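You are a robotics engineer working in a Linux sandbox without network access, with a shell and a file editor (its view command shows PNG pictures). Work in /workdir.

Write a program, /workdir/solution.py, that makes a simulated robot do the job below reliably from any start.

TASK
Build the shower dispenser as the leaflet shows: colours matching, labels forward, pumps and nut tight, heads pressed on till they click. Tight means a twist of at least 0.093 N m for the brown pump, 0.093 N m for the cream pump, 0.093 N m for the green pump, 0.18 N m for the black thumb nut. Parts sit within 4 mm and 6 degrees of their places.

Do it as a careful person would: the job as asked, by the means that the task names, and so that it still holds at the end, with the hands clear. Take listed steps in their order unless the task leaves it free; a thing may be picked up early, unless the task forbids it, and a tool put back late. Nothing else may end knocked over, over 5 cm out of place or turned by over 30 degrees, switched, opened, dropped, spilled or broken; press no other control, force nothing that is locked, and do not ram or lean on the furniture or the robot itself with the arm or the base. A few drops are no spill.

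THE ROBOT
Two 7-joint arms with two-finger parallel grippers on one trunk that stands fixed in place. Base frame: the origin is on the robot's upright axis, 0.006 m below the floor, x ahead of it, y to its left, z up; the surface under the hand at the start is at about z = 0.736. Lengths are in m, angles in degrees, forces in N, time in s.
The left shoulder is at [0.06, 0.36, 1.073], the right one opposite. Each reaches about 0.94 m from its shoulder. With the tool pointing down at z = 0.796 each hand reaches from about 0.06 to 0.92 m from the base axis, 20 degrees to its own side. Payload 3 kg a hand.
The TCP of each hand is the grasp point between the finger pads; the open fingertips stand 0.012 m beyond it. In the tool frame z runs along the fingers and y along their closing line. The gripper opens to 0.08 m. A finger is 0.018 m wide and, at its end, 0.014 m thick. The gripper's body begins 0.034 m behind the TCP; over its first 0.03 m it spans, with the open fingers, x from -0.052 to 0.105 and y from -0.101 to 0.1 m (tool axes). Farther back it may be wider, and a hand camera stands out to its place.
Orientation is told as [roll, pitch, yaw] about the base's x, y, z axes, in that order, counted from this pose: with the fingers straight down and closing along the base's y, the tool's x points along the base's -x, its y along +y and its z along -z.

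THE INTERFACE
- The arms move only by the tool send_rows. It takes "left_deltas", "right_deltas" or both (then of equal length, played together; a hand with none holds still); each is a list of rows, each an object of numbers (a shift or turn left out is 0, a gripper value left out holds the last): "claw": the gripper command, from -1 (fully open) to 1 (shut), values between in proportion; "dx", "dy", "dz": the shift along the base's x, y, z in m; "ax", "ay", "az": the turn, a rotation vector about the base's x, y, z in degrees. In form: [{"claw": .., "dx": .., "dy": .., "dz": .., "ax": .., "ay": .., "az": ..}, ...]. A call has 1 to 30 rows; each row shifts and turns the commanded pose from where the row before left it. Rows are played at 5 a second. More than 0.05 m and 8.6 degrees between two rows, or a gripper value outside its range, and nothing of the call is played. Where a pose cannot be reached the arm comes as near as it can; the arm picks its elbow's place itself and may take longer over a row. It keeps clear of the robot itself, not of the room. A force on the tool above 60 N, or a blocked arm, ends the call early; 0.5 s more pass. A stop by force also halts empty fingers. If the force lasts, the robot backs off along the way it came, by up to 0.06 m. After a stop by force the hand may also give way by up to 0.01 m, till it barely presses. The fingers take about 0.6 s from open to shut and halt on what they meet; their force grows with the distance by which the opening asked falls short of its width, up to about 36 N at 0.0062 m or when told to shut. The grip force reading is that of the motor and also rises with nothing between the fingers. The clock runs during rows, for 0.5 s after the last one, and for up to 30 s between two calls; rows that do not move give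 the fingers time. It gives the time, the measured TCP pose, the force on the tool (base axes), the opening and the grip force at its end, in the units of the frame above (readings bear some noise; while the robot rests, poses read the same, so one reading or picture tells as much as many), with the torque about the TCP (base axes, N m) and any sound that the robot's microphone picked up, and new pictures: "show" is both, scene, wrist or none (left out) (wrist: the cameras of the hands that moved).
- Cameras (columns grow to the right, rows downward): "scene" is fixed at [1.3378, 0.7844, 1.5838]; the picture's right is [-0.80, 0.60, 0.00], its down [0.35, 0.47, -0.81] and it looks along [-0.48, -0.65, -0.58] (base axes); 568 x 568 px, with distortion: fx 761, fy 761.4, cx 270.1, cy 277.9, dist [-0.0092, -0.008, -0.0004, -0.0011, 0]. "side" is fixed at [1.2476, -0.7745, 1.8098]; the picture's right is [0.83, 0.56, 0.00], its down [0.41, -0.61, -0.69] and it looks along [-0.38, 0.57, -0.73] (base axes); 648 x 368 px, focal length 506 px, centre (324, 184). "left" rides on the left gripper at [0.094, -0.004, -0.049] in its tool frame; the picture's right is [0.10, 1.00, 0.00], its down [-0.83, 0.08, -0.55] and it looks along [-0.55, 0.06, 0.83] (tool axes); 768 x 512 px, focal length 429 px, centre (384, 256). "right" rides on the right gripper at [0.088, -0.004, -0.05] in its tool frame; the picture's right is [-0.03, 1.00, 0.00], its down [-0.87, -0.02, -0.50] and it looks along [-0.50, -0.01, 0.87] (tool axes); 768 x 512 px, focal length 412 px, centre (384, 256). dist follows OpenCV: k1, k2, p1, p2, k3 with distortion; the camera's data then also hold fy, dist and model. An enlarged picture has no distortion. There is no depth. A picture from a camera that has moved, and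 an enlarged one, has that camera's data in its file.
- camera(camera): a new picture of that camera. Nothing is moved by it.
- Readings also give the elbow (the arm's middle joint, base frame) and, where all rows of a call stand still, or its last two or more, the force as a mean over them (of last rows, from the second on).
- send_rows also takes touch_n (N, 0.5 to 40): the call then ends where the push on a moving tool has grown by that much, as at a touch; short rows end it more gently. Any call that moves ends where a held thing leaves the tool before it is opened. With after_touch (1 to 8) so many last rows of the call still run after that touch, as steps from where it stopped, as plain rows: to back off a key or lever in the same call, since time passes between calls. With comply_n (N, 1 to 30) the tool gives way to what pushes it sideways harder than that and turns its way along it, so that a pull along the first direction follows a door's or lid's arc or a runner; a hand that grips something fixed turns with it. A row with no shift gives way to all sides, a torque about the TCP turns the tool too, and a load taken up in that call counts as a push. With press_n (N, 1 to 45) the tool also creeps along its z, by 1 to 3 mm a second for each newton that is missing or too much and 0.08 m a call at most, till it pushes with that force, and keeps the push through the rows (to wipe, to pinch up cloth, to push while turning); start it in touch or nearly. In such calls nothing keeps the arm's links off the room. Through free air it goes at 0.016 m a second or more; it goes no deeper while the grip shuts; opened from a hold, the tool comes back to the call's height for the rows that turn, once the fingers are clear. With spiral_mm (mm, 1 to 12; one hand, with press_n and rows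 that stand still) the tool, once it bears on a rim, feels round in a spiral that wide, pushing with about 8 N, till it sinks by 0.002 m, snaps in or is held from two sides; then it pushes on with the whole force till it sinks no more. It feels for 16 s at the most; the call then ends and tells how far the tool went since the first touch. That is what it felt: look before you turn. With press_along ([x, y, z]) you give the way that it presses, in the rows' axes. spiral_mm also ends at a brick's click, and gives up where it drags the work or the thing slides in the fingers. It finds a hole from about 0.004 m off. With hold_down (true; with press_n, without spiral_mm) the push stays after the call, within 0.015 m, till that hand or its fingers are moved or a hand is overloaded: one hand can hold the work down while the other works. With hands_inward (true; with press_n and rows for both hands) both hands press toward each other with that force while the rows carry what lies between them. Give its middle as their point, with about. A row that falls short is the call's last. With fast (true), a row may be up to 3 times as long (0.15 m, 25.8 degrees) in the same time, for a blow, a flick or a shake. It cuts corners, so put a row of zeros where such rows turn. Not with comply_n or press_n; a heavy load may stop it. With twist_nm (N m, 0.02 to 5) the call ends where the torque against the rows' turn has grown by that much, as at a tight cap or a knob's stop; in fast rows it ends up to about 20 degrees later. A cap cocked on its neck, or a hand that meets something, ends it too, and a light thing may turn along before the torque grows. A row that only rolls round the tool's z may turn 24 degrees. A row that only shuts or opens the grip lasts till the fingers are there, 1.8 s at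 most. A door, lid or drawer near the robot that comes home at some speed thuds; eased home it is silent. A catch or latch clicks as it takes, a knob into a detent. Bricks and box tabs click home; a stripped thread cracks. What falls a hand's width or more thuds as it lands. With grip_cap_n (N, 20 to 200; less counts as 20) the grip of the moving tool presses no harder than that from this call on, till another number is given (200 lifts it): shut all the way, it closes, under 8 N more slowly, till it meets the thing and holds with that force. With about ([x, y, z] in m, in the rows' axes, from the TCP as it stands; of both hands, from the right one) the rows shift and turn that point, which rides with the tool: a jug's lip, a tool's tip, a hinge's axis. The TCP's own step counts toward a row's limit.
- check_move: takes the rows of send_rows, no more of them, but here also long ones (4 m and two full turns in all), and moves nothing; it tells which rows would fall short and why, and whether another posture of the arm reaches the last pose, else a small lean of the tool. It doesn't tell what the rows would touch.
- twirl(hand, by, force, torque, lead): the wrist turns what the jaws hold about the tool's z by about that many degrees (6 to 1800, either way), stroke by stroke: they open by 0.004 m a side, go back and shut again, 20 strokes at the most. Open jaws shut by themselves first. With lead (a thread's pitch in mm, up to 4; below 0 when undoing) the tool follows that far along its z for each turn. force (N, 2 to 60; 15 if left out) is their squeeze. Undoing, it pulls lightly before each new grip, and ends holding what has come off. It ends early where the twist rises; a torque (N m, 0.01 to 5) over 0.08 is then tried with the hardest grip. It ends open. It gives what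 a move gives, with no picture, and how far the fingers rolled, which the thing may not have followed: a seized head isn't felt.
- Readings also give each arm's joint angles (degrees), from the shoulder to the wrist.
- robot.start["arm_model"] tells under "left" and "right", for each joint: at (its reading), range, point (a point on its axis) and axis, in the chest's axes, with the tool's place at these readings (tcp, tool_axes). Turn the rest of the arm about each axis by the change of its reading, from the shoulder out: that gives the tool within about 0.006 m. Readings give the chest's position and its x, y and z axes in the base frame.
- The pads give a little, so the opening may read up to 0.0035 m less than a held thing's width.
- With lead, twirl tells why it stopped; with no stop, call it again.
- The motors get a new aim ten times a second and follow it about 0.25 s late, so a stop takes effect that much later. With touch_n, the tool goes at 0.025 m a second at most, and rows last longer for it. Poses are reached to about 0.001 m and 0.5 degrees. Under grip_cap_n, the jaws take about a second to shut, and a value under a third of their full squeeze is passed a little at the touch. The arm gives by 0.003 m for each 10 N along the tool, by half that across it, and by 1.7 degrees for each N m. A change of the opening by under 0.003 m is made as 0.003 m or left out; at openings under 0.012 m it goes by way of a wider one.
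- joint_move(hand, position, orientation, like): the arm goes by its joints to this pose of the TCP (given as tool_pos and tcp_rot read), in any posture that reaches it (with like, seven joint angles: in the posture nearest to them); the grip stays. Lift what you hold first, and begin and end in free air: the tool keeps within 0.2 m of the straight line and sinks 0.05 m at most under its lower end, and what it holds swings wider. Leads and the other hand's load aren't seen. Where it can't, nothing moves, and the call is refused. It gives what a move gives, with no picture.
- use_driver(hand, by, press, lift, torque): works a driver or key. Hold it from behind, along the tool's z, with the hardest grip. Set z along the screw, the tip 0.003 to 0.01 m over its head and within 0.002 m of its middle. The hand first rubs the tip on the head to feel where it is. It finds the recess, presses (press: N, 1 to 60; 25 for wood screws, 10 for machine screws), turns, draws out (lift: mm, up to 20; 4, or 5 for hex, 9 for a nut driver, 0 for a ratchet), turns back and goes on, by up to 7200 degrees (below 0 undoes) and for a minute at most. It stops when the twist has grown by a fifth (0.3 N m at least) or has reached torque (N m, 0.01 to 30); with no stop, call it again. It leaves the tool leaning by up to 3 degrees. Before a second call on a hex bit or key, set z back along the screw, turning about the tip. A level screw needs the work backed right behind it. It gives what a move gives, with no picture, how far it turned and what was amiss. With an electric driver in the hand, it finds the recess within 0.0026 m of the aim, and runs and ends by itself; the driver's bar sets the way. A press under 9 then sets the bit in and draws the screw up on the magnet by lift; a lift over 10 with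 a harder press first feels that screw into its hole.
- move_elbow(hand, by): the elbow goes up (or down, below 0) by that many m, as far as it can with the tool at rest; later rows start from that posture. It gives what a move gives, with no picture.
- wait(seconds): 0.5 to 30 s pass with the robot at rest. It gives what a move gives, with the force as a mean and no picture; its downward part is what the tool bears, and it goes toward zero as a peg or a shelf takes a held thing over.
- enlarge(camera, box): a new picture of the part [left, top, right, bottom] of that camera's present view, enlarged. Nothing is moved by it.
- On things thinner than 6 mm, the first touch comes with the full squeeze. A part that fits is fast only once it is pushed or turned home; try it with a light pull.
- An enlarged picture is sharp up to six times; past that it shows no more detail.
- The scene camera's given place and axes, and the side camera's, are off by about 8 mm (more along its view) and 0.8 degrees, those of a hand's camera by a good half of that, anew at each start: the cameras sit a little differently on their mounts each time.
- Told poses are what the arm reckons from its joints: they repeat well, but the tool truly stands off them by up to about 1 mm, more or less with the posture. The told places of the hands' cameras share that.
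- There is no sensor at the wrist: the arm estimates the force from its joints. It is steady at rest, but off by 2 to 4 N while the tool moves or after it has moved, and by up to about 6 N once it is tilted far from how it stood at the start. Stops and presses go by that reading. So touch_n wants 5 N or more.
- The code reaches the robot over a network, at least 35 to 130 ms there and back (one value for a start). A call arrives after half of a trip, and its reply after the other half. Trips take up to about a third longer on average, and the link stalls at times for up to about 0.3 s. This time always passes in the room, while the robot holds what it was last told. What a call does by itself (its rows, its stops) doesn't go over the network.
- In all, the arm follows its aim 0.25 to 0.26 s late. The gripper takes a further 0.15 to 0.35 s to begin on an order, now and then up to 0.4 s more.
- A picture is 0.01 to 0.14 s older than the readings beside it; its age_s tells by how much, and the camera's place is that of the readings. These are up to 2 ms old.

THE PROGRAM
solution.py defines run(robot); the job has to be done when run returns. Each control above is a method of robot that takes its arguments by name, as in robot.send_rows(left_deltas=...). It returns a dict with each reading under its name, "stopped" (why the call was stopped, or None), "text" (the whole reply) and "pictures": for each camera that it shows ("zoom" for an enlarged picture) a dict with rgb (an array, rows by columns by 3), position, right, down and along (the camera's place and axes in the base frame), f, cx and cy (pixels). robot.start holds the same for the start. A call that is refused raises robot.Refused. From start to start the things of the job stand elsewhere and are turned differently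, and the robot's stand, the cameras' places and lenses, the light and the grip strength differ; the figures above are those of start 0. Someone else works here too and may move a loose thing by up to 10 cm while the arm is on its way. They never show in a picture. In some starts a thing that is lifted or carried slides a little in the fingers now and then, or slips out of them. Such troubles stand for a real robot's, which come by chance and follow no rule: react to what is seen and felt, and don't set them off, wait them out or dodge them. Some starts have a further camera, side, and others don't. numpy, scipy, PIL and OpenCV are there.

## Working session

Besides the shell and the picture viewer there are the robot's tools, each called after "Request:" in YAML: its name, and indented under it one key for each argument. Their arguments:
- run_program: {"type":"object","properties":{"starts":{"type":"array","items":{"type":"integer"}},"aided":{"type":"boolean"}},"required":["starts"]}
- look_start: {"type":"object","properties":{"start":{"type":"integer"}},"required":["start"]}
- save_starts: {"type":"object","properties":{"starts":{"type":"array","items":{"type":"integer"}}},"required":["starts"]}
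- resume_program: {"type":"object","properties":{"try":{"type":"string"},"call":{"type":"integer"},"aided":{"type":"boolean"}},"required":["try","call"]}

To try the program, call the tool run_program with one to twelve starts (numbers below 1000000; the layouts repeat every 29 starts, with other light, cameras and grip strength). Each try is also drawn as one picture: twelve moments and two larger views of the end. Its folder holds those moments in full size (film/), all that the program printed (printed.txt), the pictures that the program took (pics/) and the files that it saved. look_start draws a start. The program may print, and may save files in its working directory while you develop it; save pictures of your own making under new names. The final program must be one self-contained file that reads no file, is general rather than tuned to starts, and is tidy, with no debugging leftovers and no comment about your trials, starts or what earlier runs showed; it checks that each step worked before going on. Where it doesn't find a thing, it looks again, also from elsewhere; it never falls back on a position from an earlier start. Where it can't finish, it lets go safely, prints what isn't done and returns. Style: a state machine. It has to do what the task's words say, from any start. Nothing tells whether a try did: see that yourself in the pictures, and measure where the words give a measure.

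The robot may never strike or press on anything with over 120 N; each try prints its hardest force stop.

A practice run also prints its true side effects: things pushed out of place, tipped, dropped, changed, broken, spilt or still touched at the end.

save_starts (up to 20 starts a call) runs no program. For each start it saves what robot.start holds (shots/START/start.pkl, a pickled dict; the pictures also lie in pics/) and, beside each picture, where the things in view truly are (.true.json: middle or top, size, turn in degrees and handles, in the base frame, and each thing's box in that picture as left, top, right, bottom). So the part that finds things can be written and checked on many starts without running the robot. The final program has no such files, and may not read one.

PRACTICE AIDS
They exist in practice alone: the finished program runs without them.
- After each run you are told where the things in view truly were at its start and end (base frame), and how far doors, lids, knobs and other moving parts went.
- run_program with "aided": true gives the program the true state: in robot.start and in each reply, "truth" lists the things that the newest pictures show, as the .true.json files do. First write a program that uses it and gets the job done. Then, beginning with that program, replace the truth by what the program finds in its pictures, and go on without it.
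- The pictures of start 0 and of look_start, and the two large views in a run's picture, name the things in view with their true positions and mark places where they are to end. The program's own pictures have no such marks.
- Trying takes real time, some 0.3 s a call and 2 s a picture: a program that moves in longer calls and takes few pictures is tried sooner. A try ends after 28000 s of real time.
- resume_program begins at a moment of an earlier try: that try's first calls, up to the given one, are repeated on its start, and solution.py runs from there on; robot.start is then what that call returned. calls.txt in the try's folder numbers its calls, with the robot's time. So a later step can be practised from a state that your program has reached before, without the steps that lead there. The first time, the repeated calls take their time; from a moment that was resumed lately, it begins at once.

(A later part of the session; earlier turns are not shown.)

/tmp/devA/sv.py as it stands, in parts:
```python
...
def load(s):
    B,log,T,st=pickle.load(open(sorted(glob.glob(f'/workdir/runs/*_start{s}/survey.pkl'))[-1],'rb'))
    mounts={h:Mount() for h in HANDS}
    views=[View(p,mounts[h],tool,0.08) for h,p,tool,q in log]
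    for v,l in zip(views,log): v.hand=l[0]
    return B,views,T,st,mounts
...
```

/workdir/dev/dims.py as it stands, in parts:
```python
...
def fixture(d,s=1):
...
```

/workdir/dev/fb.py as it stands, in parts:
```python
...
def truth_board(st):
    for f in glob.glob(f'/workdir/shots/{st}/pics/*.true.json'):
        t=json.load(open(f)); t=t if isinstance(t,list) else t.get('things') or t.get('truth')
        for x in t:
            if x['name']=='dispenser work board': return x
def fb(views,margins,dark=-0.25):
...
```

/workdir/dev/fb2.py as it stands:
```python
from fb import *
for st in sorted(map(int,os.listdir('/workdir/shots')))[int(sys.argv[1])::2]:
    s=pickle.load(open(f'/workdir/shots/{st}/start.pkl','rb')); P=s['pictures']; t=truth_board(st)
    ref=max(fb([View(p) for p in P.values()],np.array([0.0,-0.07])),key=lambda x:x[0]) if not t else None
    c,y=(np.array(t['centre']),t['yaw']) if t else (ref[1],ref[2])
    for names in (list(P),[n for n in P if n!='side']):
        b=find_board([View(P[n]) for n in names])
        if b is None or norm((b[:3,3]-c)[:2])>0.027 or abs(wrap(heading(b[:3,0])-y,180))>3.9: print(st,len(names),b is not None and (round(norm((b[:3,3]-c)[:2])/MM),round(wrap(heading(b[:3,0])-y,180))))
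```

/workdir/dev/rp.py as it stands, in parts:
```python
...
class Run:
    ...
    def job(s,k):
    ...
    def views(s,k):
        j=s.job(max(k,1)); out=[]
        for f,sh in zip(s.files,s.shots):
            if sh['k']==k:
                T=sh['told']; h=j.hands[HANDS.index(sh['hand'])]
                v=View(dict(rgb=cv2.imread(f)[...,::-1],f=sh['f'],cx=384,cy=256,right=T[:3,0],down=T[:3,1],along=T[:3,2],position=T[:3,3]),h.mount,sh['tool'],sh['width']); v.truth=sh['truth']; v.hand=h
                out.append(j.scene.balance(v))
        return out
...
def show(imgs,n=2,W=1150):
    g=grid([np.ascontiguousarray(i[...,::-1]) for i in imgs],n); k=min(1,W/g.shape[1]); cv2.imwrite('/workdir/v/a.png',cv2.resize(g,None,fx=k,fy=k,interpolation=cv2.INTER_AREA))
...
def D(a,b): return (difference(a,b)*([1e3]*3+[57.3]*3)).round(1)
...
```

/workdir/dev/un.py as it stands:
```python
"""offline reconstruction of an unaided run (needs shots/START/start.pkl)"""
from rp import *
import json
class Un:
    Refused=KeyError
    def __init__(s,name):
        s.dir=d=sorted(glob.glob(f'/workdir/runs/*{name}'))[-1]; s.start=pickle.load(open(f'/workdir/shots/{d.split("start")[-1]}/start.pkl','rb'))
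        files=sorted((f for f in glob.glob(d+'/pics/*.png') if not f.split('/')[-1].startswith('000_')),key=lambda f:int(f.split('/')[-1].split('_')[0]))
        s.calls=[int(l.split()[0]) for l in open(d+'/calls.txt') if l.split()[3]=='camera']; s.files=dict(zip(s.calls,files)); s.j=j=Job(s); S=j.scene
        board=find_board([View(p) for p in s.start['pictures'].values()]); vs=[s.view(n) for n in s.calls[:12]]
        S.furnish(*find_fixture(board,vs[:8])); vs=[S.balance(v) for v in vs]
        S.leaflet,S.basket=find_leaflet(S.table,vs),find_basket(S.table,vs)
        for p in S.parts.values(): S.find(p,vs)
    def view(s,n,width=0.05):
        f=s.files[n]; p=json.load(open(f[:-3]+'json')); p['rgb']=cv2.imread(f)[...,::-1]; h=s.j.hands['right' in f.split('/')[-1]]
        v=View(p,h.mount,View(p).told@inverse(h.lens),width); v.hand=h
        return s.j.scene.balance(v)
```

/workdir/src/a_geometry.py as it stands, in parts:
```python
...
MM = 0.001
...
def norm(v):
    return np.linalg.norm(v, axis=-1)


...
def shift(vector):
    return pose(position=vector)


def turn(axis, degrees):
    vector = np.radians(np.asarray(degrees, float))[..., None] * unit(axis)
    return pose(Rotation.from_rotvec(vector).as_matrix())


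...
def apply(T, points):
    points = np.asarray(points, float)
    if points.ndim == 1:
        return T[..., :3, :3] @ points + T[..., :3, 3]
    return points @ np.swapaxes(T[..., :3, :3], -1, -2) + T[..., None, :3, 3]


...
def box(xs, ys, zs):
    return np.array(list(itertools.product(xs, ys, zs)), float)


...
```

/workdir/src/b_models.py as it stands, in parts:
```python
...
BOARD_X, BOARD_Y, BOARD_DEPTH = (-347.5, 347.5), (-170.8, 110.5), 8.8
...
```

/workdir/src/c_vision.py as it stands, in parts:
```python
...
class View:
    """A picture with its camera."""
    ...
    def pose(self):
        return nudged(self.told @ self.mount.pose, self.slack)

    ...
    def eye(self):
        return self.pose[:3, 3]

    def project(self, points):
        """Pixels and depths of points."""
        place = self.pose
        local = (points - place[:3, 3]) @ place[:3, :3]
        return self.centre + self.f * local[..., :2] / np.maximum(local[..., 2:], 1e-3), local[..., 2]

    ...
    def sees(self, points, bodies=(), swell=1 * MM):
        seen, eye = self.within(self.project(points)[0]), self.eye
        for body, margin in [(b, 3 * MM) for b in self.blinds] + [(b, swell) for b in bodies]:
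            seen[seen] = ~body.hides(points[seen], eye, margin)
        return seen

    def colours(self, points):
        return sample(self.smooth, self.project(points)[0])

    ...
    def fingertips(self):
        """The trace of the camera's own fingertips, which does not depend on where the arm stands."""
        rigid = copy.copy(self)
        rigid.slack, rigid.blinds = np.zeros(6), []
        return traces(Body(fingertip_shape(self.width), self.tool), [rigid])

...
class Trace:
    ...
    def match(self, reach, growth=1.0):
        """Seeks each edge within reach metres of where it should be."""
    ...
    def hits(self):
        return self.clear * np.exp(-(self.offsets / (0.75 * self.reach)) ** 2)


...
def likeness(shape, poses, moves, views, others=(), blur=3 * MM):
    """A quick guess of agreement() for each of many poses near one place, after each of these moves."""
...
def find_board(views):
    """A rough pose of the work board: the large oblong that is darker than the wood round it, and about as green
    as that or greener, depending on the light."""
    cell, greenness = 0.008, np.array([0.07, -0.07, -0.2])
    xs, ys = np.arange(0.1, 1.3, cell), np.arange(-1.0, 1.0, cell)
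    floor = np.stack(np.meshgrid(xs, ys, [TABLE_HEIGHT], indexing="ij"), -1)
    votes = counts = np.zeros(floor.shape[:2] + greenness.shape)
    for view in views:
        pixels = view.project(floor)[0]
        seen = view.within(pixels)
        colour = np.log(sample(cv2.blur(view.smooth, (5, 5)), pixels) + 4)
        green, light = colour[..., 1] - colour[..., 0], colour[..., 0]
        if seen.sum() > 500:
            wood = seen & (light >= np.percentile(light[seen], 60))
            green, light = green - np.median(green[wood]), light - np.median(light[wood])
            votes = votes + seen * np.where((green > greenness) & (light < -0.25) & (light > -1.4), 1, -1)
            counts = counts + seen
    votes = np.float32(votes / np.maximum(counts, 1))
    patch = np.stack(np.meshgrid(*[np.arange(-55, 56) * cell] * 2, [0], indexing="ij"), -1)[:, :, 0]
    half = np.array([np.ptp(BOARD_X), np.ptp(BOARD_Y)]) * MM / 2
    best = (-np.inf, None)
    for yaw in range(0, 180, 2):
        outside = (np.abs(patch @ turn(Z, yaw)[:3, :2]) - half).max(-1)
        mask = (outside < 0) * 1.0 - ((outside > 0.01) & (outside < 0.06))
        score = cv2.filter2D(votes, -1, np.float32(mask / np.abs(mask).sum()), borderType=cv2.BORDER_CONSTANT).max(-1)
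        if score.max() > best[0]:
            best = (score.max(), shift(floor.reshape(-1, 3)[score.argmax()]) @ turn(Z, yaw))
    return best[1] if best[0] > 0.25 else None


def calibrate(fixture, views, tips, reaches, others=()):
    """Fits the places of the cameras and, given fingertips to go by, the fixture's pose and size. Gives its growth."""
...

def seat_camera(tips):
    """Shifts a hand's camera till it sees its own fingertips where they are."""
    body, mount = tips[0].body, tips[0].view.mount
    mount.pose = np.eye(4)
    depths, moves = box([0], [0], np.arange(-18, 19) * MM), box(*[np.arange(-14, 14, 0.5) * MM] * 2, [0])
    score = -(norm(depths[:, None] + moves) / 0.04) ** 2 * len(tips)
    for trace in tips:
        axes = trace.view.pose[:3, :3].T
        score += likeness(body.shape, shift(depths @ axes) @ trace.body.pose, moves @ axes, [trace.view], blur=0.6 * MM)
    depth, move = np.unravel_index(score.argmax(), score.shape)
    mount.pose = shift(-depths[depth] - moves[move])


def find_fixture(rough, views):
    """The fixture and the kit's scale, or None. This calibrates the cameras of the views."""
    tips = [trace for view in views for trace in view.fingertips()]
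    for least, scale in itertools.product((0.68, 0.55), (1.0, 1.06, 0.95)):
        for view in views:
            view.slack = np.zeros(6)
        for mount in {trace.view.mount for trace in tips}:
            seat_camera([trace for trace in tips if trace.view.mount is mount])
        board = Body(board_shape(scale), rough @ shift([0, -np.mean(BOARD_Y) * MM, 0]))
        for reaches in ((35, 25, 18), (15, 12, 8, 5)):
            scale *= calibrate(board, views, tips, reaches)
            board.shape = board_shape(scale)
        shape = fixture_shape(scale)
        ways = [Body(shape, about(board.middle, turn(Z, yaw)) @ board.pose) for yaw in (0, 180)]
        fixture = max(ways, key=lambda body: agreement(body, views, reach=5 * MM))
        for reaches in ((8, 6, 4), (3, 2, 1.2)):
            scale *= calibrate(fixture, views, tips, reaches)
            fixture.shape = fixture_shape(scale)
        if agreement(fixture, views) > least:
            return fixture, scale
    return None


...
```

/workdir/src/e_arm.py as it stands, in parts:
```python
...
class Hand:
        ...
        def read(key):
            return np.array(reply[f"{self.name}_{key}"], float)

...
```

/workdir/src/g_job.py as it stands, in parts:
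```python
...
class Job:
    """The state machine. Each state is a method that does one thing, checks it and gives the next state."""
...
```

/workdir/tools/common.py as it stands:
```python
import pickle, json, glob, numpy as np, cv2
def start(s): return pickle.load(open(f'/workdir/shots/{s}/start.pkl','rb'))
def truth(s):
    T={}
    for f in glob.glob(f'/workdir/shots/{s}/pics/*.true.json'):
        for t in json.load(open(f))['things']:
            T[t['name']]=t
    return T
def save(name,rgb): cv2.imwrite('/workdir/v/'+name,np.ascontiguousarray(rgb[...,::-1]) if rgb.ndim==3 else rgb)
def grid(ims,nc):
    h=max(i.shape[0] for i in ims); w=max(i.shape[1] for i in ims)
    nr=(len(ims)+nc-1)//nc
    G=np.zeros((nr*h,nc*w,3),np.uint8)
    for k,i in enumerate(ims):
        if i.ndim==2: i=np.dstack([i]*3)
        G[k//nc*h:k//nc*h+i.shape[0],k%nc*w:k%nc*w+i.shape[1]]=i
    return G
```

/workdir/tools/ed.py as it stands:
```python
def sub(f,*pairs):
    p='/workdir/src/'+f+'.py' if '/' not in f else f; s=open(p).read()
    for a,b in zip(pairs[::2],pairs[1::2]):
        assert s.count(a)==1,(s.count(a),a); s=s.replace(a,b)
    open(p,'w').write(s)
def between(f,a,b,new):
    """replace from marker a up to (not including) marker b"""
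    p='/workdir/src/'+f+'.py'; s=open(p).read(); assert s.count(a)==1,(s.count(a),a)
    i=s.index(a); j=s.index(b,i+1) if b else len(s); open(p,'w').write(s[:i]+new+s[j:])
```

View /workdir/v/a.png

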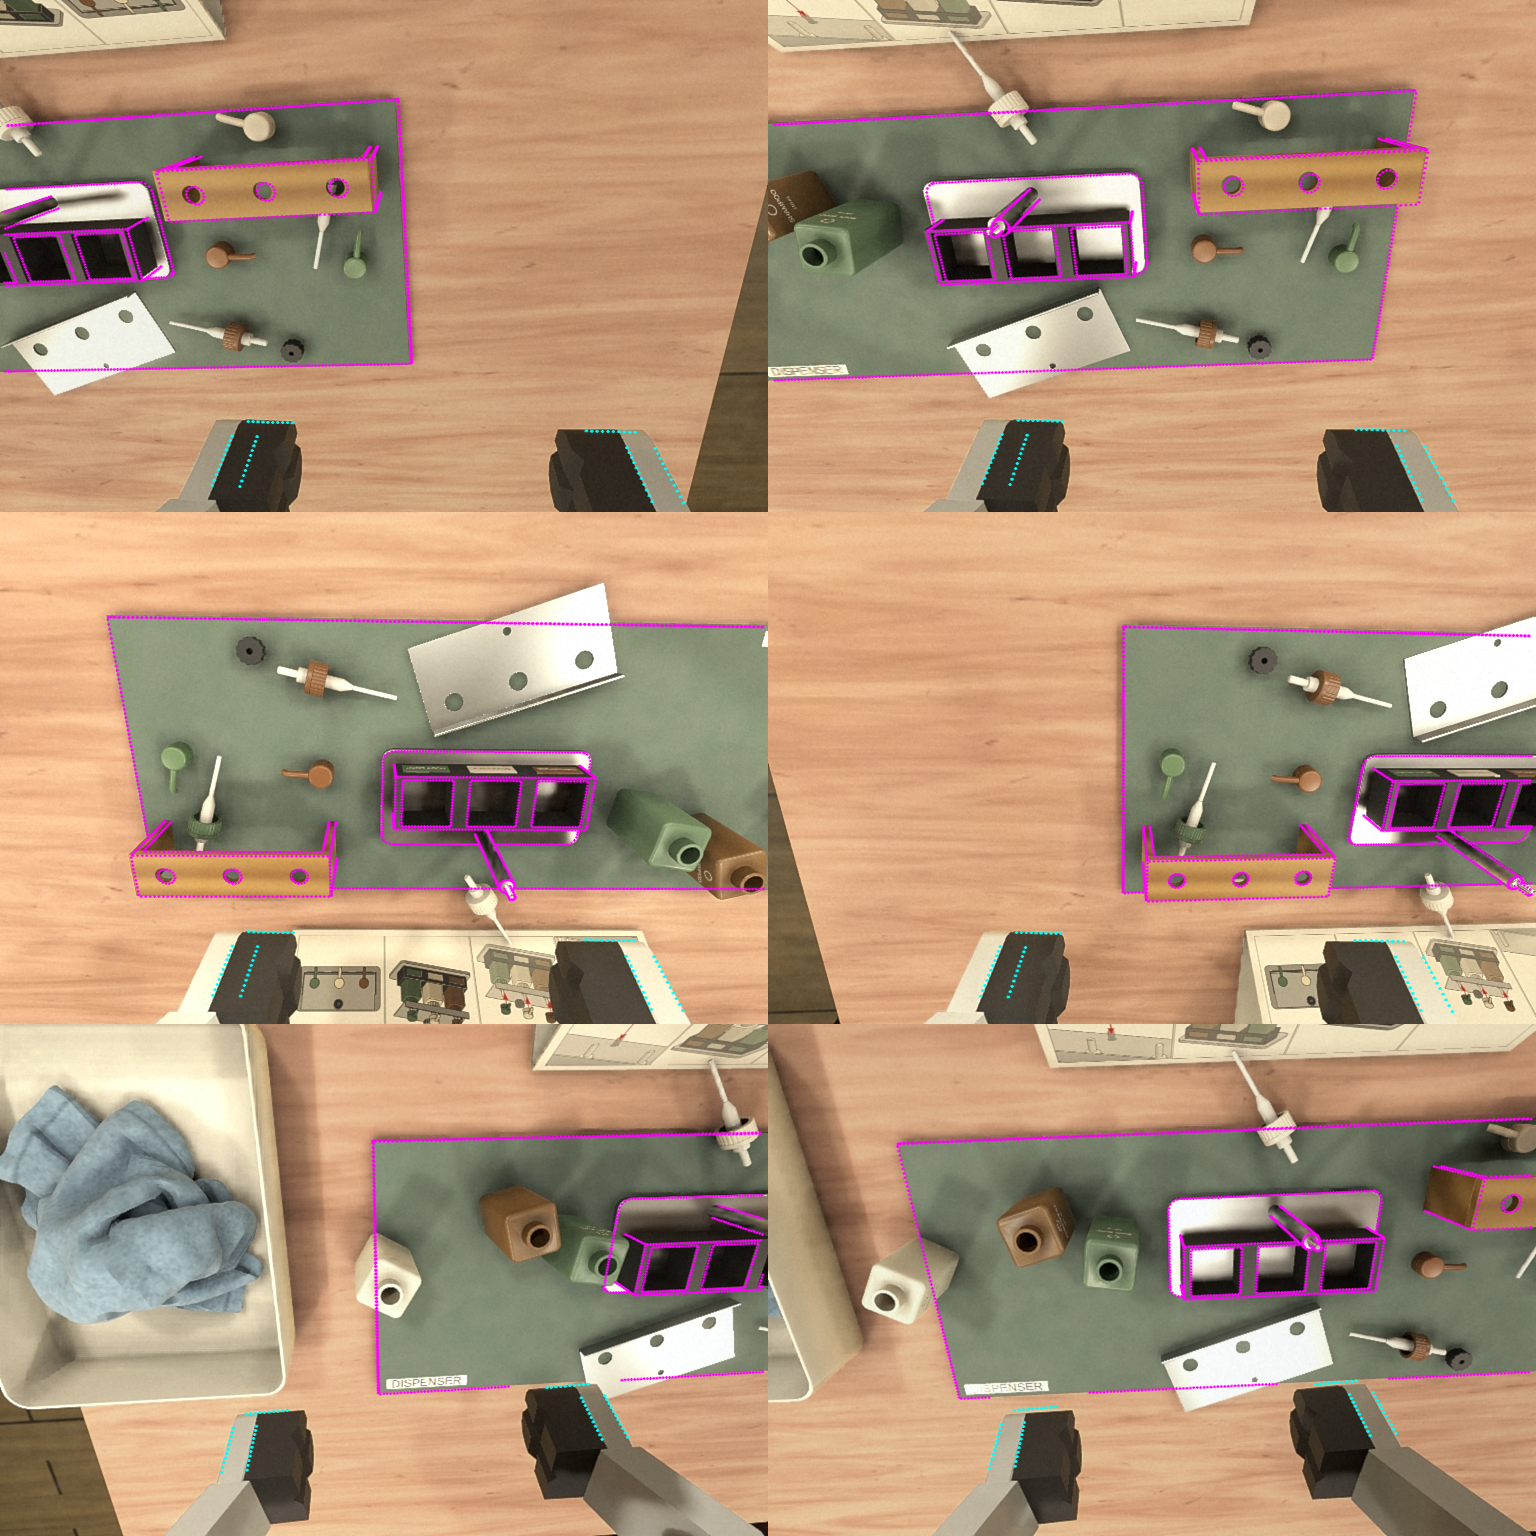

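```bash
cd /workdir/dev && grep -n "def fingertip_shape" -A14 ../src/b_models.py; sed -n 140,212p ../src/c_vision.py; OPENBLAS_NUM_THREADS=1 python - <<'E'
from fb import *
for st,drop in ((39,'side'),(3063,''),(3093,'side')):
    P=pickle.load(open(f'/workdir/shots/{st}/start.pkl','rb'))['pictures']
    print(st,[(round(float(a),2),b[:2].round(2),c) for a,b,c in fb([View(P[n]) for n in P if n!=drop],np.array([0.07,0,-0.07,-0.14,-0.2])[1:])])
R=Run('052_start2013'); j=R.job(1); S=j.scene; vs=R.views(0)[:4]
tips=[t for v in vs for t in v.fingertips()]
body, mount = tips[0].body, tips[0].view.mount
mount.pose = np.eye(4)
depths, moves = box([0], [0], np.arange(-24, 25) * MM), box(*[np.arange(-14, 14, 0.5) * MM] * 2, [0])
score=0
for trace in tips:
    axes = trace.view.pose[:3, :3].T
    score = score+ likeness(body.shape, shift(depths @ axes) @ trace.body.pose, moves @ axes, [trace.view], blur=0.6 * MM)/4
for d,s in zip(depths,score): print(round(-d[2]/MM),s.max().round(2),-moves[s.argmax()][:2]/MM,end=' ; ')
E
```

```text
120:def fingertip_shape(width):
121-    """The lines on the fingertips by which a hand's camera is calibrated."""
122-    lines = [((9.65, -4), (9.65, 7)), ((14.6, -4), (14.6, 7)), ((3, 9.9), (13, 9.9))]
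123-    return Shape([], [([(8.75, side * (width / MM / 2 + y), z) for y, z in ends], X)
124-                      for ends in lines for side in (-1, 1)], spacing=1)
        self.index = index[view.sees(apply(body.pose, shape.points[index]), [b for b in others if b is not body])]
        sight = unit(eye - shape.points[self.index])
        self.lengths = shape.lengths[self.index] * norm(np.cross(shape.tangents[self.index], sight))

    def match(self, reach, growth=1.0):
        """Seeks each edge within reach metres of where it should be."""
        body, view = self.body, self.view
        self.points = apply(body.pose, body.shape.points[self.index] * growth)
        self.pixels, depths = view.project(self.points)
        ahead = view.project(self.points + 1e-4 * body.shape.tangents[self.index] @ body.pose[:3, :3].T)[0]
        self.normals = unit(ahead - self.pixels)[:, ::-1] * [1, -1]
        self.reach = float(np.clip(reach * view.f / np.median(depths), 1.5, 40))
        self.offsets, self.clear = view.edges(self.pixels, self.normals, self.reach)
        spread = 0.35 * self.reach
        self.weights = self.lengths * self.clear / (1 + (self.offsets / spread) ** 2) / (spread + 0.5) ** 2
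        slant = ((self.pixels - view.centre) * self.normals).sum(1) / view.f
        self.slopes = np.c_[self.normals, -slant] * (view.f / depths[:, None]) @ view.pose[:3, :3].T
        return self

    def rates(self, origin):
        """Pixels of offset for each unit of a shift, and of a turn about origin."""
        return np.c_[self.slopes, np.cross(self.points - origin, self.slopes)]

    @property
    def hits(self):
        return self.clear * np.exp(-(self.offsets / (0.75 * self.reach)) ** 2)


def traces(body, views, others=(), most=400):
    return [trace for trace in (Trace(body, view, others, most) for view in views) if len(trace.index) > 5]


def agreement(body, views, others=(), reach=1.5 * MM):
    """The share of the body's edges that the views confirm."""
    matched = [trace.match(reach) for trace in traces(body, views, others)]
    return sum(t.hits @ t.lengths for t in matched) / (sum(t.lengths.sum() for t in matched) + 5)


def likeness(shape, poses, moves, views, others=(), blur=3 * MM):
    """A quick guess of agreement() for each of many poses near one place, after each of these moves."""
    centre = apply(poses, shape.middle).mean(0)
    falloff = np.arange(256, dtype=np.float32) / 4
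    hits, total = np.zeros((len(poses), len(moves))), np.full(len(poses), 1e-6)
    for view in views:
        middle, depth = view.project(centre)
        if depth < 0.03 or not view.within(middle, -shape.radius * view.f / depth):
            continue
        eyes = apply(inverse(poses), view.eye)
        weights = shape.outline(eyes) * shape.lengths * np.sqrt(1.001 - (unit(eyes) @ shape.tangents.T) ** 2)
        sums, count = weights.sum(1), 64
        marks = (np.cumsum(sums) - sums)[:, None] + sums[:, None] * (np.arange(count) + 0.5) / count
        index = np.searchsorted(np.cumsum(weights), marks) % weights.shape[1]
        points = apply(poses, shape.points[index])
        pixels = view.project(points)[0]
        ahead = view.project(apply(poses, (shape.points + 1e-4 * shape.tangents)[index]))[0]
        way = np.round(heading(ahead - pixels) / 22.5).astype(np.int32) % 8
        seen = view.sees(points.reshape(-1, 3), others).reshape(index.shape).astype(np.float32)
        spots = pixels.round().astype(np.int32) @ np.int32([1, view.size[0]]) + way * np.int32(view.size.prod())
        steps = (view.project(centre + moves)[0] - middle).round().astype(np.int32) @ np.int32([1, view.size[0]])
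        near = np.exp(-(falloff * np.float32(depth / (blur * view.f))) ** 2)
        for some in np.array_split(range(len(poses)), hits.size // 5000 + 1):
            found = near[view.edge_distances.take(spots[some, :, None] + steps, mode="clip")]
            hits[some] += (seen[some, None] @ found)[:, 0]
        total += seen.sum(1)
    return hits / (0.7 * total + 0.3 * total.max() + 5)[:, None]


def likeliest(shape, poses, moves, *sight):
    scores = likeness(shape, poses, moves, *sight) - norm(moves)
    which, move = np.unravel_index(scores.argmax(), scores.shape)
    return shift(moves[move]) @ poses[which]


39 [(0.61, array([ 0.7 , -0.08]), 84), (0.6, array([ 0.6 , -0.54]), 74), (0.59, array([ 0.6 , -0.54]), 74), (0.6, array([ 0.6 , -0.56]), 74)]
3063 [(0.61, array([0.72, 0.02]), 94), (0.55, array([0.72, 0.02]), 92), (0.62, array([ 0.95, -0.85]), 8), (0.62, array([ 0.95, -0.85]), 8)]
3093 [(0.61, array([0.67, 0.03]), 84), (0.56, array([0.68, 0.02]), 84), (0.57, array([0.68, 0.02]), 84), (0.58, array([0.68, 0.02]), 84)]
24 0.18 [11.  13.5] ; 23 0.2 [14. 13.] ; 22 0.3 [-3.5 14. ] ; 21 0.31 [-3.  13.5] ; 20 0.31 [-0.5 13. ] ; 19 0.35 [-1.5 12. ] ; 18 0.38 [-0.5 11.5] ; 17 0.39 [-0.5 11. ] ; 16 0.39 [ 0.5 10.5] ; 15 0.42 [ 0.5 10. ] ; 14 0.43 [1.  9.5] ; 13 0.44 [1.5 9. ] ; 12 0.47 [2.  8.5] ; 11 0.49 [2. 8.] ; 10 0.48 [2.5 7.5] ; 9 0.48 [3. 7.] ; 8 0.49 [3. 7.] ; 7 0.52 [4. 6.] ; 6 0.63 [4. 6.] ; 5 0.64 [4.  5.5] ; 4 0.55 [4. 6.] ; 3 0.55 [3.5 7. ] ; 2 0.59 [3.5 8. ] ; 1 0.57 [3.5 8. ] ; 0 0.62 [6.  3.5] ; -1 0.61 [5.5 3.5] ; -2 0.55 [6. 3.] ; -3 0.51 [5.5 4.5] ; -4 0.5 [6.5 2. ] ; -5 0.5 [7.  1.5] ; -6 0.53 [2.5 1.5] ; -7 0.55 [2.5 1. ] ; -8 0.54 [7.5 0.5] ; -9 0.52 [7.5 0.5] ; -10 0.5 [-4. -0.] ; -11 0.5 [ 8.5 -0.5] ; -12 0.55 [ 8.5 -0.5] ; -13 0.51 [ 8.5 -0.5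] ; -14 0.49 [ 9.  -1.5] ; -15 0.56 [ 9.  -1.5] ; -16 0.55 [ 9.  -1.5] ; -17 0.48 [-7. -2.] ; -18 0.5 [10. -2.] ; -19 0.52 [10.  -2.5] ; -20 0.53 [ 9.5 -2.5] ; -21 0.49 [ 9.5 -3. ] ; -22 0.49 [ 6.  -3.5] ; -23 0.51 [ 6.  -3.5] ; -24 0.47 [10.  -3.5] ; 
```

```bash
cd /workdir/dev && cat > sc.py <<'E'
from rp import *
import os
def landscape(tips):
    body, mount = tips[0].body, tips[0].view.mount
    mount.pose = np.eye(4)
    depths, moves = box([0], [0], np.arange(-18, 19) * MM), box(*[np.arange(-14, 14, 0.5) * MM] * 2, [0])
    prior = -(norm(depths[:, None] + moves) / 0.04) ** 2; like=0; dark=0
    for trace in tips:
        view=trace.view; axes = view.pose[:3, :3].T
        like = like+ likeness(body.shape, shift(depths @ axes) @ trace.body.pose, moves @ axes, [view], blur=0.6 * MM)/len(tips)
        spots=apply(view.tool,np.array([[[(8.75,side*(view.width/MM/2+y),z) for side in (-1,1)] for z in (-2,5)] for y in (7.5,11.8)])*MM)
        pad,finger=np.log(view.colours(spots[...,None,None,:]+(depths[:,None]+moves)@axes).mean(-1)+8).mean(1)
        dark=dark+np.clip((finger-pad).min(0)/0.4,0,1)/len(tips)
    return depths[:,None]+moves,prior,like,dark
if __name__=='__main__':
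  runs=[d.split('/')[-1] for d in sorted(glob.glob('/workdir/runs/0[345]*')) if os.path.exists(d+'/snaps.pkl') and int(d.split('/')[-1][:3])>=35]
  runs=list({r.split('_')[1]:r for r in runs}.values())[int(sys.argv[1])::2]
  for name in runs:
    try: R=Run(name); j=R.job(1); vs=R.views(0)[:8]
    except Exception: continue
    for h in j.hands:
        tips=[t for v in vs if v.hand is h for t in v.fingertips()]
        if not tips: continue
        t=tips[0]; P=apply(t.body.pose,t.body.shape.points); px=t.view.project(P)[0]; hit=np.mean([t.match(0.7*MM).hits.mean() for t in tips]); m=h.mount.pose
        off,prior,like,dark=landscape(tips); axes=t.view.pose[:3,:3].T
        dev=np.abs(t.view.project(P[::9,None,None]+off@axes)[0]-px[::9,None,None]).max((0,-1))*t.view.project(P)[1].mean()/t.view.f/MM
        o=[]
        for s in (prior+like,prior+like+0.5*dark):
            o.append('%.2f %+.2f'%(s[dev<1.5].max(),s[dev<1.5].max()-s[dev>2.5].max()))
        k=np.unravel_index((prior+like+0.5*dark).argmax(),like.shape)
        print(name,h.name,'hit %.2f'%hit,*o,'dark %.2f'%dark[k],D(np.eye(4),m),flush=True); h.mount.pose=m
E
export OPENBLAS_NUM_THREADS=1; (python sc.py 0 >/tmp/s0 & python sc.py 1 >/tmp/s1; wait); cat /tmp/s0 /tmp/s1 | wc -l; cat /tmp/s0 /tmp/s1 | sort -k6 -g | head -14; echo; cat /tmp/s0 /tmp/s1 | sort -k8 -g | head -8; echo;  cat /tmp/s0 /tmp/s1 | sort -k4 -g | head -8; echo; cat /tmp/s0 /tmp/s1 | sort -k10 -g | head -4
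```

```text
98
051_start2008 right hit 0.75 0.52 -0.07 1.02 +0.10 dark 1.00 [-0.3  4.5  3.   0.4 -0.2  0.6]
037_start23 left hit 0.80 0.61 +0.00 1.11 +0.26 dark 1.00 [  0.7   1.9 -17.6  -0.2  -0.3  -0.4]
043_start43 left hit 0.91 0.38 -0.00 0.88 +0.00 dark 1.00 [ 0.1 -5.   5.2  0.4  0.   0.1]
052_start2013 left hit 0.62 0.59 +0.00 0.60 -0.49 dark 1.00 [ 0.7  3.6  0.6 -0.1  0.3  0.3]
037_start22 left hit 0.59 0.46 +0.01 0.96 +0.07 dark 1.00 [ 3.6  0.4  5.9  0.2 -0.   0.5]
037_start24 right hit 0.71 0.72 +0.03 1.22 +0.03 dark 1.00 [-1.7 -1.3  4.5 -0.3 -0.1  0.3]
051_start2011 left hit 0.82 0.62 +0.03 1.12 +0.03 dark 1.00 [ 3.7 -2.8  3.  -0.1 -0.4 -0.6]
051_start2011 right hit 0.88 0.69 +0.04 1.19 +0.15 dark 1.00 [ 0.1  2.3 11.1  0.1  0.2  0.3]
037_start21 left hit 0.87 0.73 +0.05 1.23 +0.12 dark 1.00 [ 2.5  3.2  5.8  0.3 -0.2  0. ]
043_start31 left hit 0.62 0.59 +0.05 1.09 +0.13 dark 1.00 [ 0.3 -1.7 -2.3 -0.3  0.6  0.5]
052_start2014 right hit 0.81 0.65 +0.05 1.15 +0.10 dark 1.00 [-4.   3.2 10.   0.2 -0.6  0. ]
036_start7 right hit 0.78 0.68 +0.06 1.18 +0.21 dark 1.00 [-6.2  1.3 -9.8  0.2  0.2 -0.2]
039_start33 left hit 0.69 0.65 +0.06 1.15 +0.21 dark 1.00 [  4.4  -0.5 -14.2   0.4  -0.2  -0.1]
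039_start51 left hit 0.77 0.66 +0.06 1.16 +0.32 dark 1.00 [  0.4   0.4 -15.1  -0.6  -0.1  -0.1]

052_start2013 left hit 0.62 0.59 +0.00 0.60 -0.49 dark 1.00 [ 0.7  3.6  0.6 -0.1  0.3  0.3]
043_start43 left hit 0.91 0.38 -0.00 0.88 +0.00 dark 1.00 [ 0.1 -5.   5.2  0.4  0.   0.1]
037_start24 right hit 0.71 0.72 +0.03 1.22 +0.03 dark 1.00 [-1.7 -1.3  4.5 -0.3 -0.1  0.3]
051_start2011 left hit 0.82 0.62 +0.03 1.12 +0.03 dark 1.00 [ 3.7 -2.8  3.  -0.1 -0.4 -0.6]
039_start33 right hit 0.72 0.57 +0.08 1.02 +0.05 dark 1.00 [-1.6 -2.6  5.4  0.2  0.5 -0.2]
052_start2018 right hit 0.81 0.67 +0.06 1.17 +0.06 dark 1.00 [ 1.2 -3.5  3.2 -0.2  0.1  0.2]
036_start6 right hit 0.85 0.75 +0.07 1.25 +0.07 dark 1.00 [-1.4 -2.8  1.1  0.   0.2  0.2]
037_start21 right hit 0.85 0.76 +0.07 1.26 +0.07 dark 1.00 [-0.6 -0.5  4.4  0.2 -0.4  0.1]

037_start22 left hit 0.59 0.46 +0.01 0.96 +0.07 dark 1.00 [ 3.6  0.4  5.9  0.2 -0.   0.5]
036_start15 right hit 0.60 0.61 +0.12 1.11 +0.25 dark 1.00 [-2.1 -0.1 -4.7 -0.2 -0.4 -0.1]
043_start31 left hit 0.62 0.59 +0.05 1.09 +0.13 dark 1.00 [ 0.3 -1.7 -2.3 -0.3  0.6  0.5]
052_start2013 left hit 0.62 0.59 +0.00 0.60 -0.49 dark 1.00 [ 0.7  3.6  0.6 -0.1  0.3  0.3]
052_start2016 right hit 0.66 0.70 +0.08 1.20 +0.08 dark 1.00 [ 3.8  1.2 -4.7 -0.   0.2 -0.1]
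039_start28 right hit 0.68 0.67 +0.09 1.17 +0.09 dark 1.00 [-1.6 -5.1 -2.2  0.2  0.1 -0.6]
043_start53 left hit 0.68 0.64 +0.06 1.14 +0.11 dark 1.00 [-0.6 -4.1 -9.6 -0.  -0.3  0.7]
052_start2013 right hit 0.68 0.68 +0.06 1.18 +0.24 dark 1.00 [-3.8  1.9 -9.9 -0.5 -0.3 -0. ]

036_start13 left hit 0.74 0.65 +0.08 1.15 +0.08 dark 1.00 [-0.1 -7.3 -8.   0.1  0.1 -0.3]
036_start13 right hit 0.75 0.73 +0.10 1.23 +0.10 dark 1.00 [-2.   1.4  2.2 -0.1 -0.1  0.1]
036_start15 left hit 0.69 0.66 +0.09 1.16 +0.14 dark 1.00 [ 3.   3.1  3.4 -0.   0.4 -0. ]
036_start15 right hit 0.60 0.61 +0.12 1.11 +0.25 dark 1.00 [-2.1 -0.1 -4.7 -0.2 -0.4 -0.1]
```

```bash
cd /workdir/dev && python - <<'E'
s=open('sc.py').read()
a=s.index("        spots=apply"); b=s.index("    return depths")
s=s[:a]+'''        spots=apply(view.tool,np.array([[(8.75,side*(view.width/MM/2+y),z) for side in (-1,1)] for y,z in ((8,8.2),(11.3,6),(8,11.6))])*MM)
        pad,*rest=np.log(view.colours(spots[...,None,None,:]+(depths[:,None]+moves)@axes).mean(-1)+8)
        dark=dark+np.clip((rest-pad).min(1)/0.4,0,1).mean(0)/len(tips)
'''+s[b:]
open('sc.py','w').write(s)
E
export OPENBLAS_NUM_THREADS=1; (python sc.py 0 >/tmp/s0 & python sc.py 1 >/tmp/s1; wait); cat /tmp/s0 /tmp/s1 | sort -k8 -g | head -10; echo; cat /tmp/s0 /tmp/s1 | sort -k10 -g | head -6
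```

```text
052_start2013 left hit 0.62 0.59 +0.00 0.86 -0.23 dark 1.00 [ 0.7  3.6  0.6 -0.1  0.3  0.3]
043_start43 left hit 0.91 0.38 -0.00 0.88 +0.02 dark 1.00 [ 0.1 -5.   5.2  0.4  0.   0.1]
039_start33 right hit 0.72 0.57 +0.08 1.01 +0.10 dark 0.89 [-1.6 -2.6  5.4  0.2  0.5 -0.2]
051_start2008 right hit 0.75 0.52 -0.07 1.02 +0.17 dark 1.00 [-0.3  4.5  3.   0.4 -0.2  0.6]
051_start2011 right hit 0.88 0.69 +0.04 1.19 +0.17 dark 1.00 [ 0.1  2.3 11.1  0.1  0.2  0.3]
037_start22 left hit 0.59 0.46 +0.01 0.96 +0.23 dark 1.00 [ 3.6  0.4  5.9  0.2 -0.   0.5]
036_start15 left hit 0.69 0.66 +0.09 1.10 +0.25 dark 1.00 [ 3.   3.1  3.4 -0.   0.4 -0. ]
048_start1051 left hit 0.82 0.73 +0.07 1.20 +0.26 dark 0.94 [-2.   1.2  8.3  0.  -0.3  0.4]
051_start2010 left hit 0.70 0.64 +0.06 1.14 +0.27 dark 1.00 [-3.6 -1.7  3.7 -0.1  0.2 -0.3]
052_start2017 left hit 0.76 0.59 +0.07 1.02 +0.27 dark 1.00 [ 0.8 -4.8 -1.6 -0.1 -0.7 -0.4]

037_start26 left hit 0.72 0.74 +0.16 1.17 +0.43 dark 0.85 [-1.  -1.8 -4.6 -0.5  0.6  0. ]
036_start7 left hit 0.74 0.76 +0.11 1.19 +0.37 dark 0.88 [-0.1  1.  -3.7 -0.1  0.1 -0.3]
039_start33 left hit 0.69 0.65 +0.06 1.09 +0.35 dark 0.88 [  4.4  -0.5 -14.2   0.4  -0.2  -0.1]
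048_start1039 right hit 0.86 0.74 +0.14 1.18 +0.37 dark 0.88 [ 1.4 -5.1 -2.9  0.3  0.3  0.2]
048_start1043 left hit 0.85 0.81 +0.15 1.25 +0.38 dark 0.88 [-1.3  0.4 -2.7 -0.3 -0.1  0.2]
052_start2018 right hit 0.81 0.67 +0.06 1.11 +0.36 dark 0.88 [ 1.2 -3.5  3.2 -0.2  0.1  0.2]
```

```bash
cd /workdir/tools && cat > e11.py <<'E'
from ed import *
between('c_vision','def seat_camera(tips):','def find_fixture(','''def seat_camera(tips):
    """Shifts a hand's camera till it sees its own fingertips, and their dark pads, where they are."""
    body, mount = tips[0].body, tips[0].view.mount
    mount.pose = np.eye(4)
    depths, moves = box([0], [0], np.arange(-24, 25) * MM), box(*[np.arange(-14, 14, 0.5) * MM] * 2, [0])
    offsets = depths[:, None] + moves
    score = -(norm(offsets) / 0.045) ** 2 * len(tips)
    for view, place in ((trace.view, trace.body.pose) for trace in tips):
        axes, spots = view.pose[:3, :3].T, apply(place, pad_spots(view.width))
        pad, *round_it = np.log(view.colours(spots[:, :, None, None] + offsets @ axes).mean(-1) + 8)
        score += 0.5 * np.clip((round_it - pad).min(1) / 0.4, 0, 1).mean(0)
        score += likeness(body.shape, shift(depths @ axes) @ place, moves @ axes, [view], blur=0.6 * MM)
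    mount.pose = shift(-offsets.reshape(-1, 3)[score.argmax()])


''')
sub('b_models','''                      for ends in lines for side in (-1, 1)], spacing=1)
''','''                      for ends in lines for side in (-1, 1)], spacing=1)


def pad_spots(width):
    """For both fingers: a point in the pad's outer corner, one beside it on the finger, and one beyond the tip."""
    return np.array([[(8.75, side * (width / MM / 2 + y), z) for side in (-1, 1)]
                     for y, z in ((8, 8.2), (11.3, 6), (8, 11.6))]) * MM
''')
sub('c_vision','np.array([0.07, -0.07, -0.2])','np.array([0.07, 0, -0.07, -0.15])',
'''borderType=cv2.BORDER_CONSTANT).max(-1)
''','''borderType=cv2.BORDER_CONSTANT)
        score = (score + 1.5 * np.minimum(greenness, 0)).max(-1)
''','best[0] > 0.25 else None\n\n\ndef calibrate','best[0] > 0.2 else None\n\n\ndef calibrate')
E
PYTHONPATH=. python e11.py; cd ../dev; export OPENBLAS_NUM_THREADS=1; (python fb2.py 0 & python fb2.py 1; wait);  python - <<'E'
from rp import *
out=[]
for name in ('052_start2013','043_start43','039_start33'):
    R=Run(name); j=R.job(1); S=j.scene; vs=R.views(0)[:8]
    print(name,[D(np.eye(4),h.mount.pose) for h in j.hands])
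    for h in j.hands:
        seat_camera([t for v in vs if v.hand is h for t in v.fingertips()])
        v=[v for v in vs if v.hand is h][0]; im=v.rgb.copy()
        for t in v.fingertips():
            for p in t.view.project(apply(t.body.pose,t.body.shape.points[t.index]))[0]: cv2.circle(im,tuple(np.round(p*8).astype(int).tolist()),6,(0,255,255),-1,cv2.LINE_AA,3)
        out.append(im[300:])
    f,sc=find_fixture(S.fixture.pose@shift(np.mean(BOARD_Y)*S.unit*Y),vs)
    print('   ',[D(np.eye(4),h.mount.pose) for h in j.hands],D(S.fixture.pose,f.pose),sc,S.unit)
show(out,2,1536)
E
```

```text
3001 3 (31, -1)
25 3 (6, -4)
37 4 (29, -2)
37 3 (29, -2)
3044 3 (4, -4)
3058 3 (30, -3)
3070 3 (20, -4)
052_start2013 [array([ 0.7,  3.6,  0.6, -0.1,  0.3,  0.3]), array([-3.8,  1.9, -9.9, -0.5, -0.3, -0. ])]
    [array([4. , 6. , 5.3, 0.2, 0.1, 0.4]), array([-3.7,  2. , -9.5, -0.5, -0.3,  0.1])] [ 0.2 -0.2 -1.6 -0.  -0.  -0.1] 0.9903749231787622 0.0009921225754680137
043_start43 [array([ 0.1, -5. ,  5.2,  0.4,  0. ,  0.1]), array([-1.8,  0.2, -1.4,  0.2, -0.3, -0.1])]
    [array([ 1.3, -4.6,  5.9,  0.4, -0. ,  0.1]), array([-1.8,  0.2, -1.4,  0.2, -0.3, -0.1])] [ 0.   0.  -0.1 -0.   0.  -0. ] 1.0488714883830663 0.0010492269888420652
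039_start33 [array([  4.4,  -0.5, -14.2,   0.4,  -0.2,  -0.1]), array([-1.6, -2.6,  5.4,  0.2,  0.5, -0.2])]
    [array([  4.4,  -0.5, -14.2,   0.4,  -0.2,  -0.1]), array([-1.6, -2.5,  5.6,  0.2,  0.5, -0.2])] [ 0.   0.  -0.1  0.   0.  -0. ] 1.0387121011996516 0.001038874622766919
```

View /workdir/v/a.png

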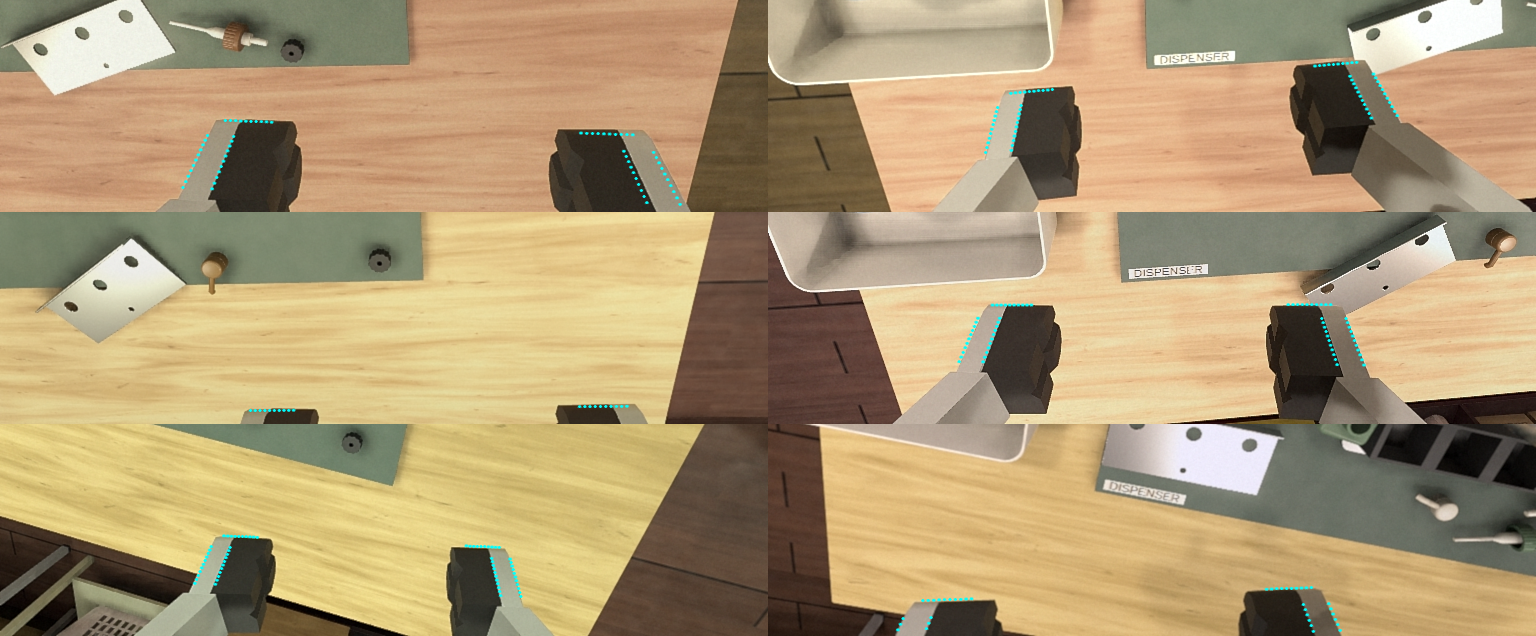

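```bash
cd /workdir/dev && cat > ex.py <<'E'
from fb import *
rows=[]
for st in sorted(map(int,os.listdir('/workdir/shots'))):
    s=pickle.load(open(f'/workdir/shots/{st}/start.pkl','rb')); P=s['pictures']
    class R: start=s; Refused=KeyError
    j=Job(R); t=truth_board(st)
    B=shift(np.r_[t['centre'][:2],t['centre'][2]-0.03])@turn(Z,t['yaw']) if t else find_board([View(p) for p in P.values()])
    for h in j.hands:
        v=View(P[h.name]); tip=v.project(apply(h.pose,np.array([[8.75,33,9.9],[8.75,-33,9.9]])*MM))[0]
        pts=apply(B,box(np.linspace(-.3,.3,60),np.linspace(-.12,.12,24),[0])); w=apply(B,box(np.linspace(-.4,.4,60),[-.2,-.17,.17,.2],[0]))
        b,wd=[np.median(v.colours(q[v.sees(q)]),0) if v.sees(q).sum()>20 else np.full(3,np.nan) for q in (pts,w)]
        g=v.rgb.astype(np.float32).mean(-1); hp=np.abs(g-cv2.GaussianBlur(g,(0,0),1.5)); L=np.log(wd+8)-np.log(b+8)
        rows.append(dict(st=st,h=h.name,row=tip[:,1].max(),f=v.f,board=b.mean(),wl=L.mean(),wr=L[0]-L[1],wb=L[2]-L[1],wrb=L[0]-L[2],noise=np.median(hp),sharp=np.percentile(hp,99.7),size=t['size'][0] if t else np.nan))
for key in list(rows[0])[2:]:
    r=sorted([x for x in rows if np.isfinite(x[key])],key=lambda x:x[key]); f=lambda x:f"{x['st']}{x['h'][0]}:{x[key]:.3g}"
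    print(key,'med %.3g'%r[len(r)//2][key],'LOW',*map(f,r[:6]),'HIGH',*map(f,r[-8:]))
E
OPENBLAS_NUM_THREADS=1 python ex.py
```

```text
row med 416 LOW 3070r:359 37l:363 7l:363 3069l:364 2015r:364 3005l:367 HIGH 3091l:471 3041r:471 3019l:472 3003r:473 23l:475 3062l:478 3050r:479 3067l:482
f med 409 LOW 3046l:363 3068r:363 3031r:364 3020l:365 3088l:365 3035l:365 HIGH 13r:457 3050l:457 1l:458 1031l:459 10l:460 3043l:460 36l:460 3007r:461
board med 109 LOW 3081r:30.4 3012l:71.5 37r:71.5 3024r:73.2 3055l:74.4 3012r:74.5 HIGH 3085r:143 3017l:145 3042r:145 9r:145 3059l:148 3011l:150 3002r:155 3059r:160
wl med 0.391 LOW 27l:-0.075 3006l:0.056 3080l:0.0991 3021l:0.109 3048l:0.138 3059l:0.143 HIGH 12r:0.593 35l:0.601 3039l:0.607 3024r:0.641 3081r:0.647 37r:0.673 3024l:0.685 3049r:0.815
wr med 0.212 LOW 3049r:-0.00381 3057l:0.0109 3059l:0.0167 2015r:0.0266 3057r:0.0393 3059r:0.0491 HIGH 3016l:0.331 3025r:0.334 3039l:0.34 1031l:0.347 3081l:0.362 12l:0.363 3052l:0.364 14l:0.365
wb med -0.192 LOW 3064r:-0.65 3064l:-0.635 3010r:-0.577 3038l:-0.514 32r:-0.479 3092r:-0.468 HIGH 3088r:-0.00392 37l:-0.00261 37r:-0.000258 3072r:0.00296 27l:0.00487 3002l:0.0124 25r:0.0132 3031l:0.0138
wrb med 0.389 LOW 3059l:0.0279 2015r:0.101 27l:0.128 3002r:0.133 3049r:0.141 3059r:0.144 HIGH 3055r:0.63 32r:0.644 3038l:0.663 3092r:0.688 34r:0.691 3010r:0.758 3064l:0.783 3064r:0.833
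noise med 1.2 LOW 3063l:0.585 3040r:0.589 3053r:0.614 3035r:0.623 3093r:0.651 3097l:0.667 HIGH 3061r:1.91 3052r:1.94 3058r:1.94 3004r:2.04 3046l:2.04 6r:2.09 3032r:2.12 24l:2.13
sharp med 45 LOW 3040r:14.5 27l:20.9 3015l:20.9 3063l:21 3081r:21 3012r:22.5 HIGH 3021r:76.7 3023l:80.4 3042r:83.4 3051l:84.6 3009r:88.4 3l:91.7 6r:92.9 21r:95.8
size med 0.709 LOW 16l:0.683 16r:0.683 1031l:0.683 1031r:0.683 3003l:0.683 3003r:0.683 HIGH 3005l:0.74 3005r:0.74 3034l:0.74 3034r:0.74 3063l:0.74 3063r:0.74 3092l:0.74 3092r:0.74
```

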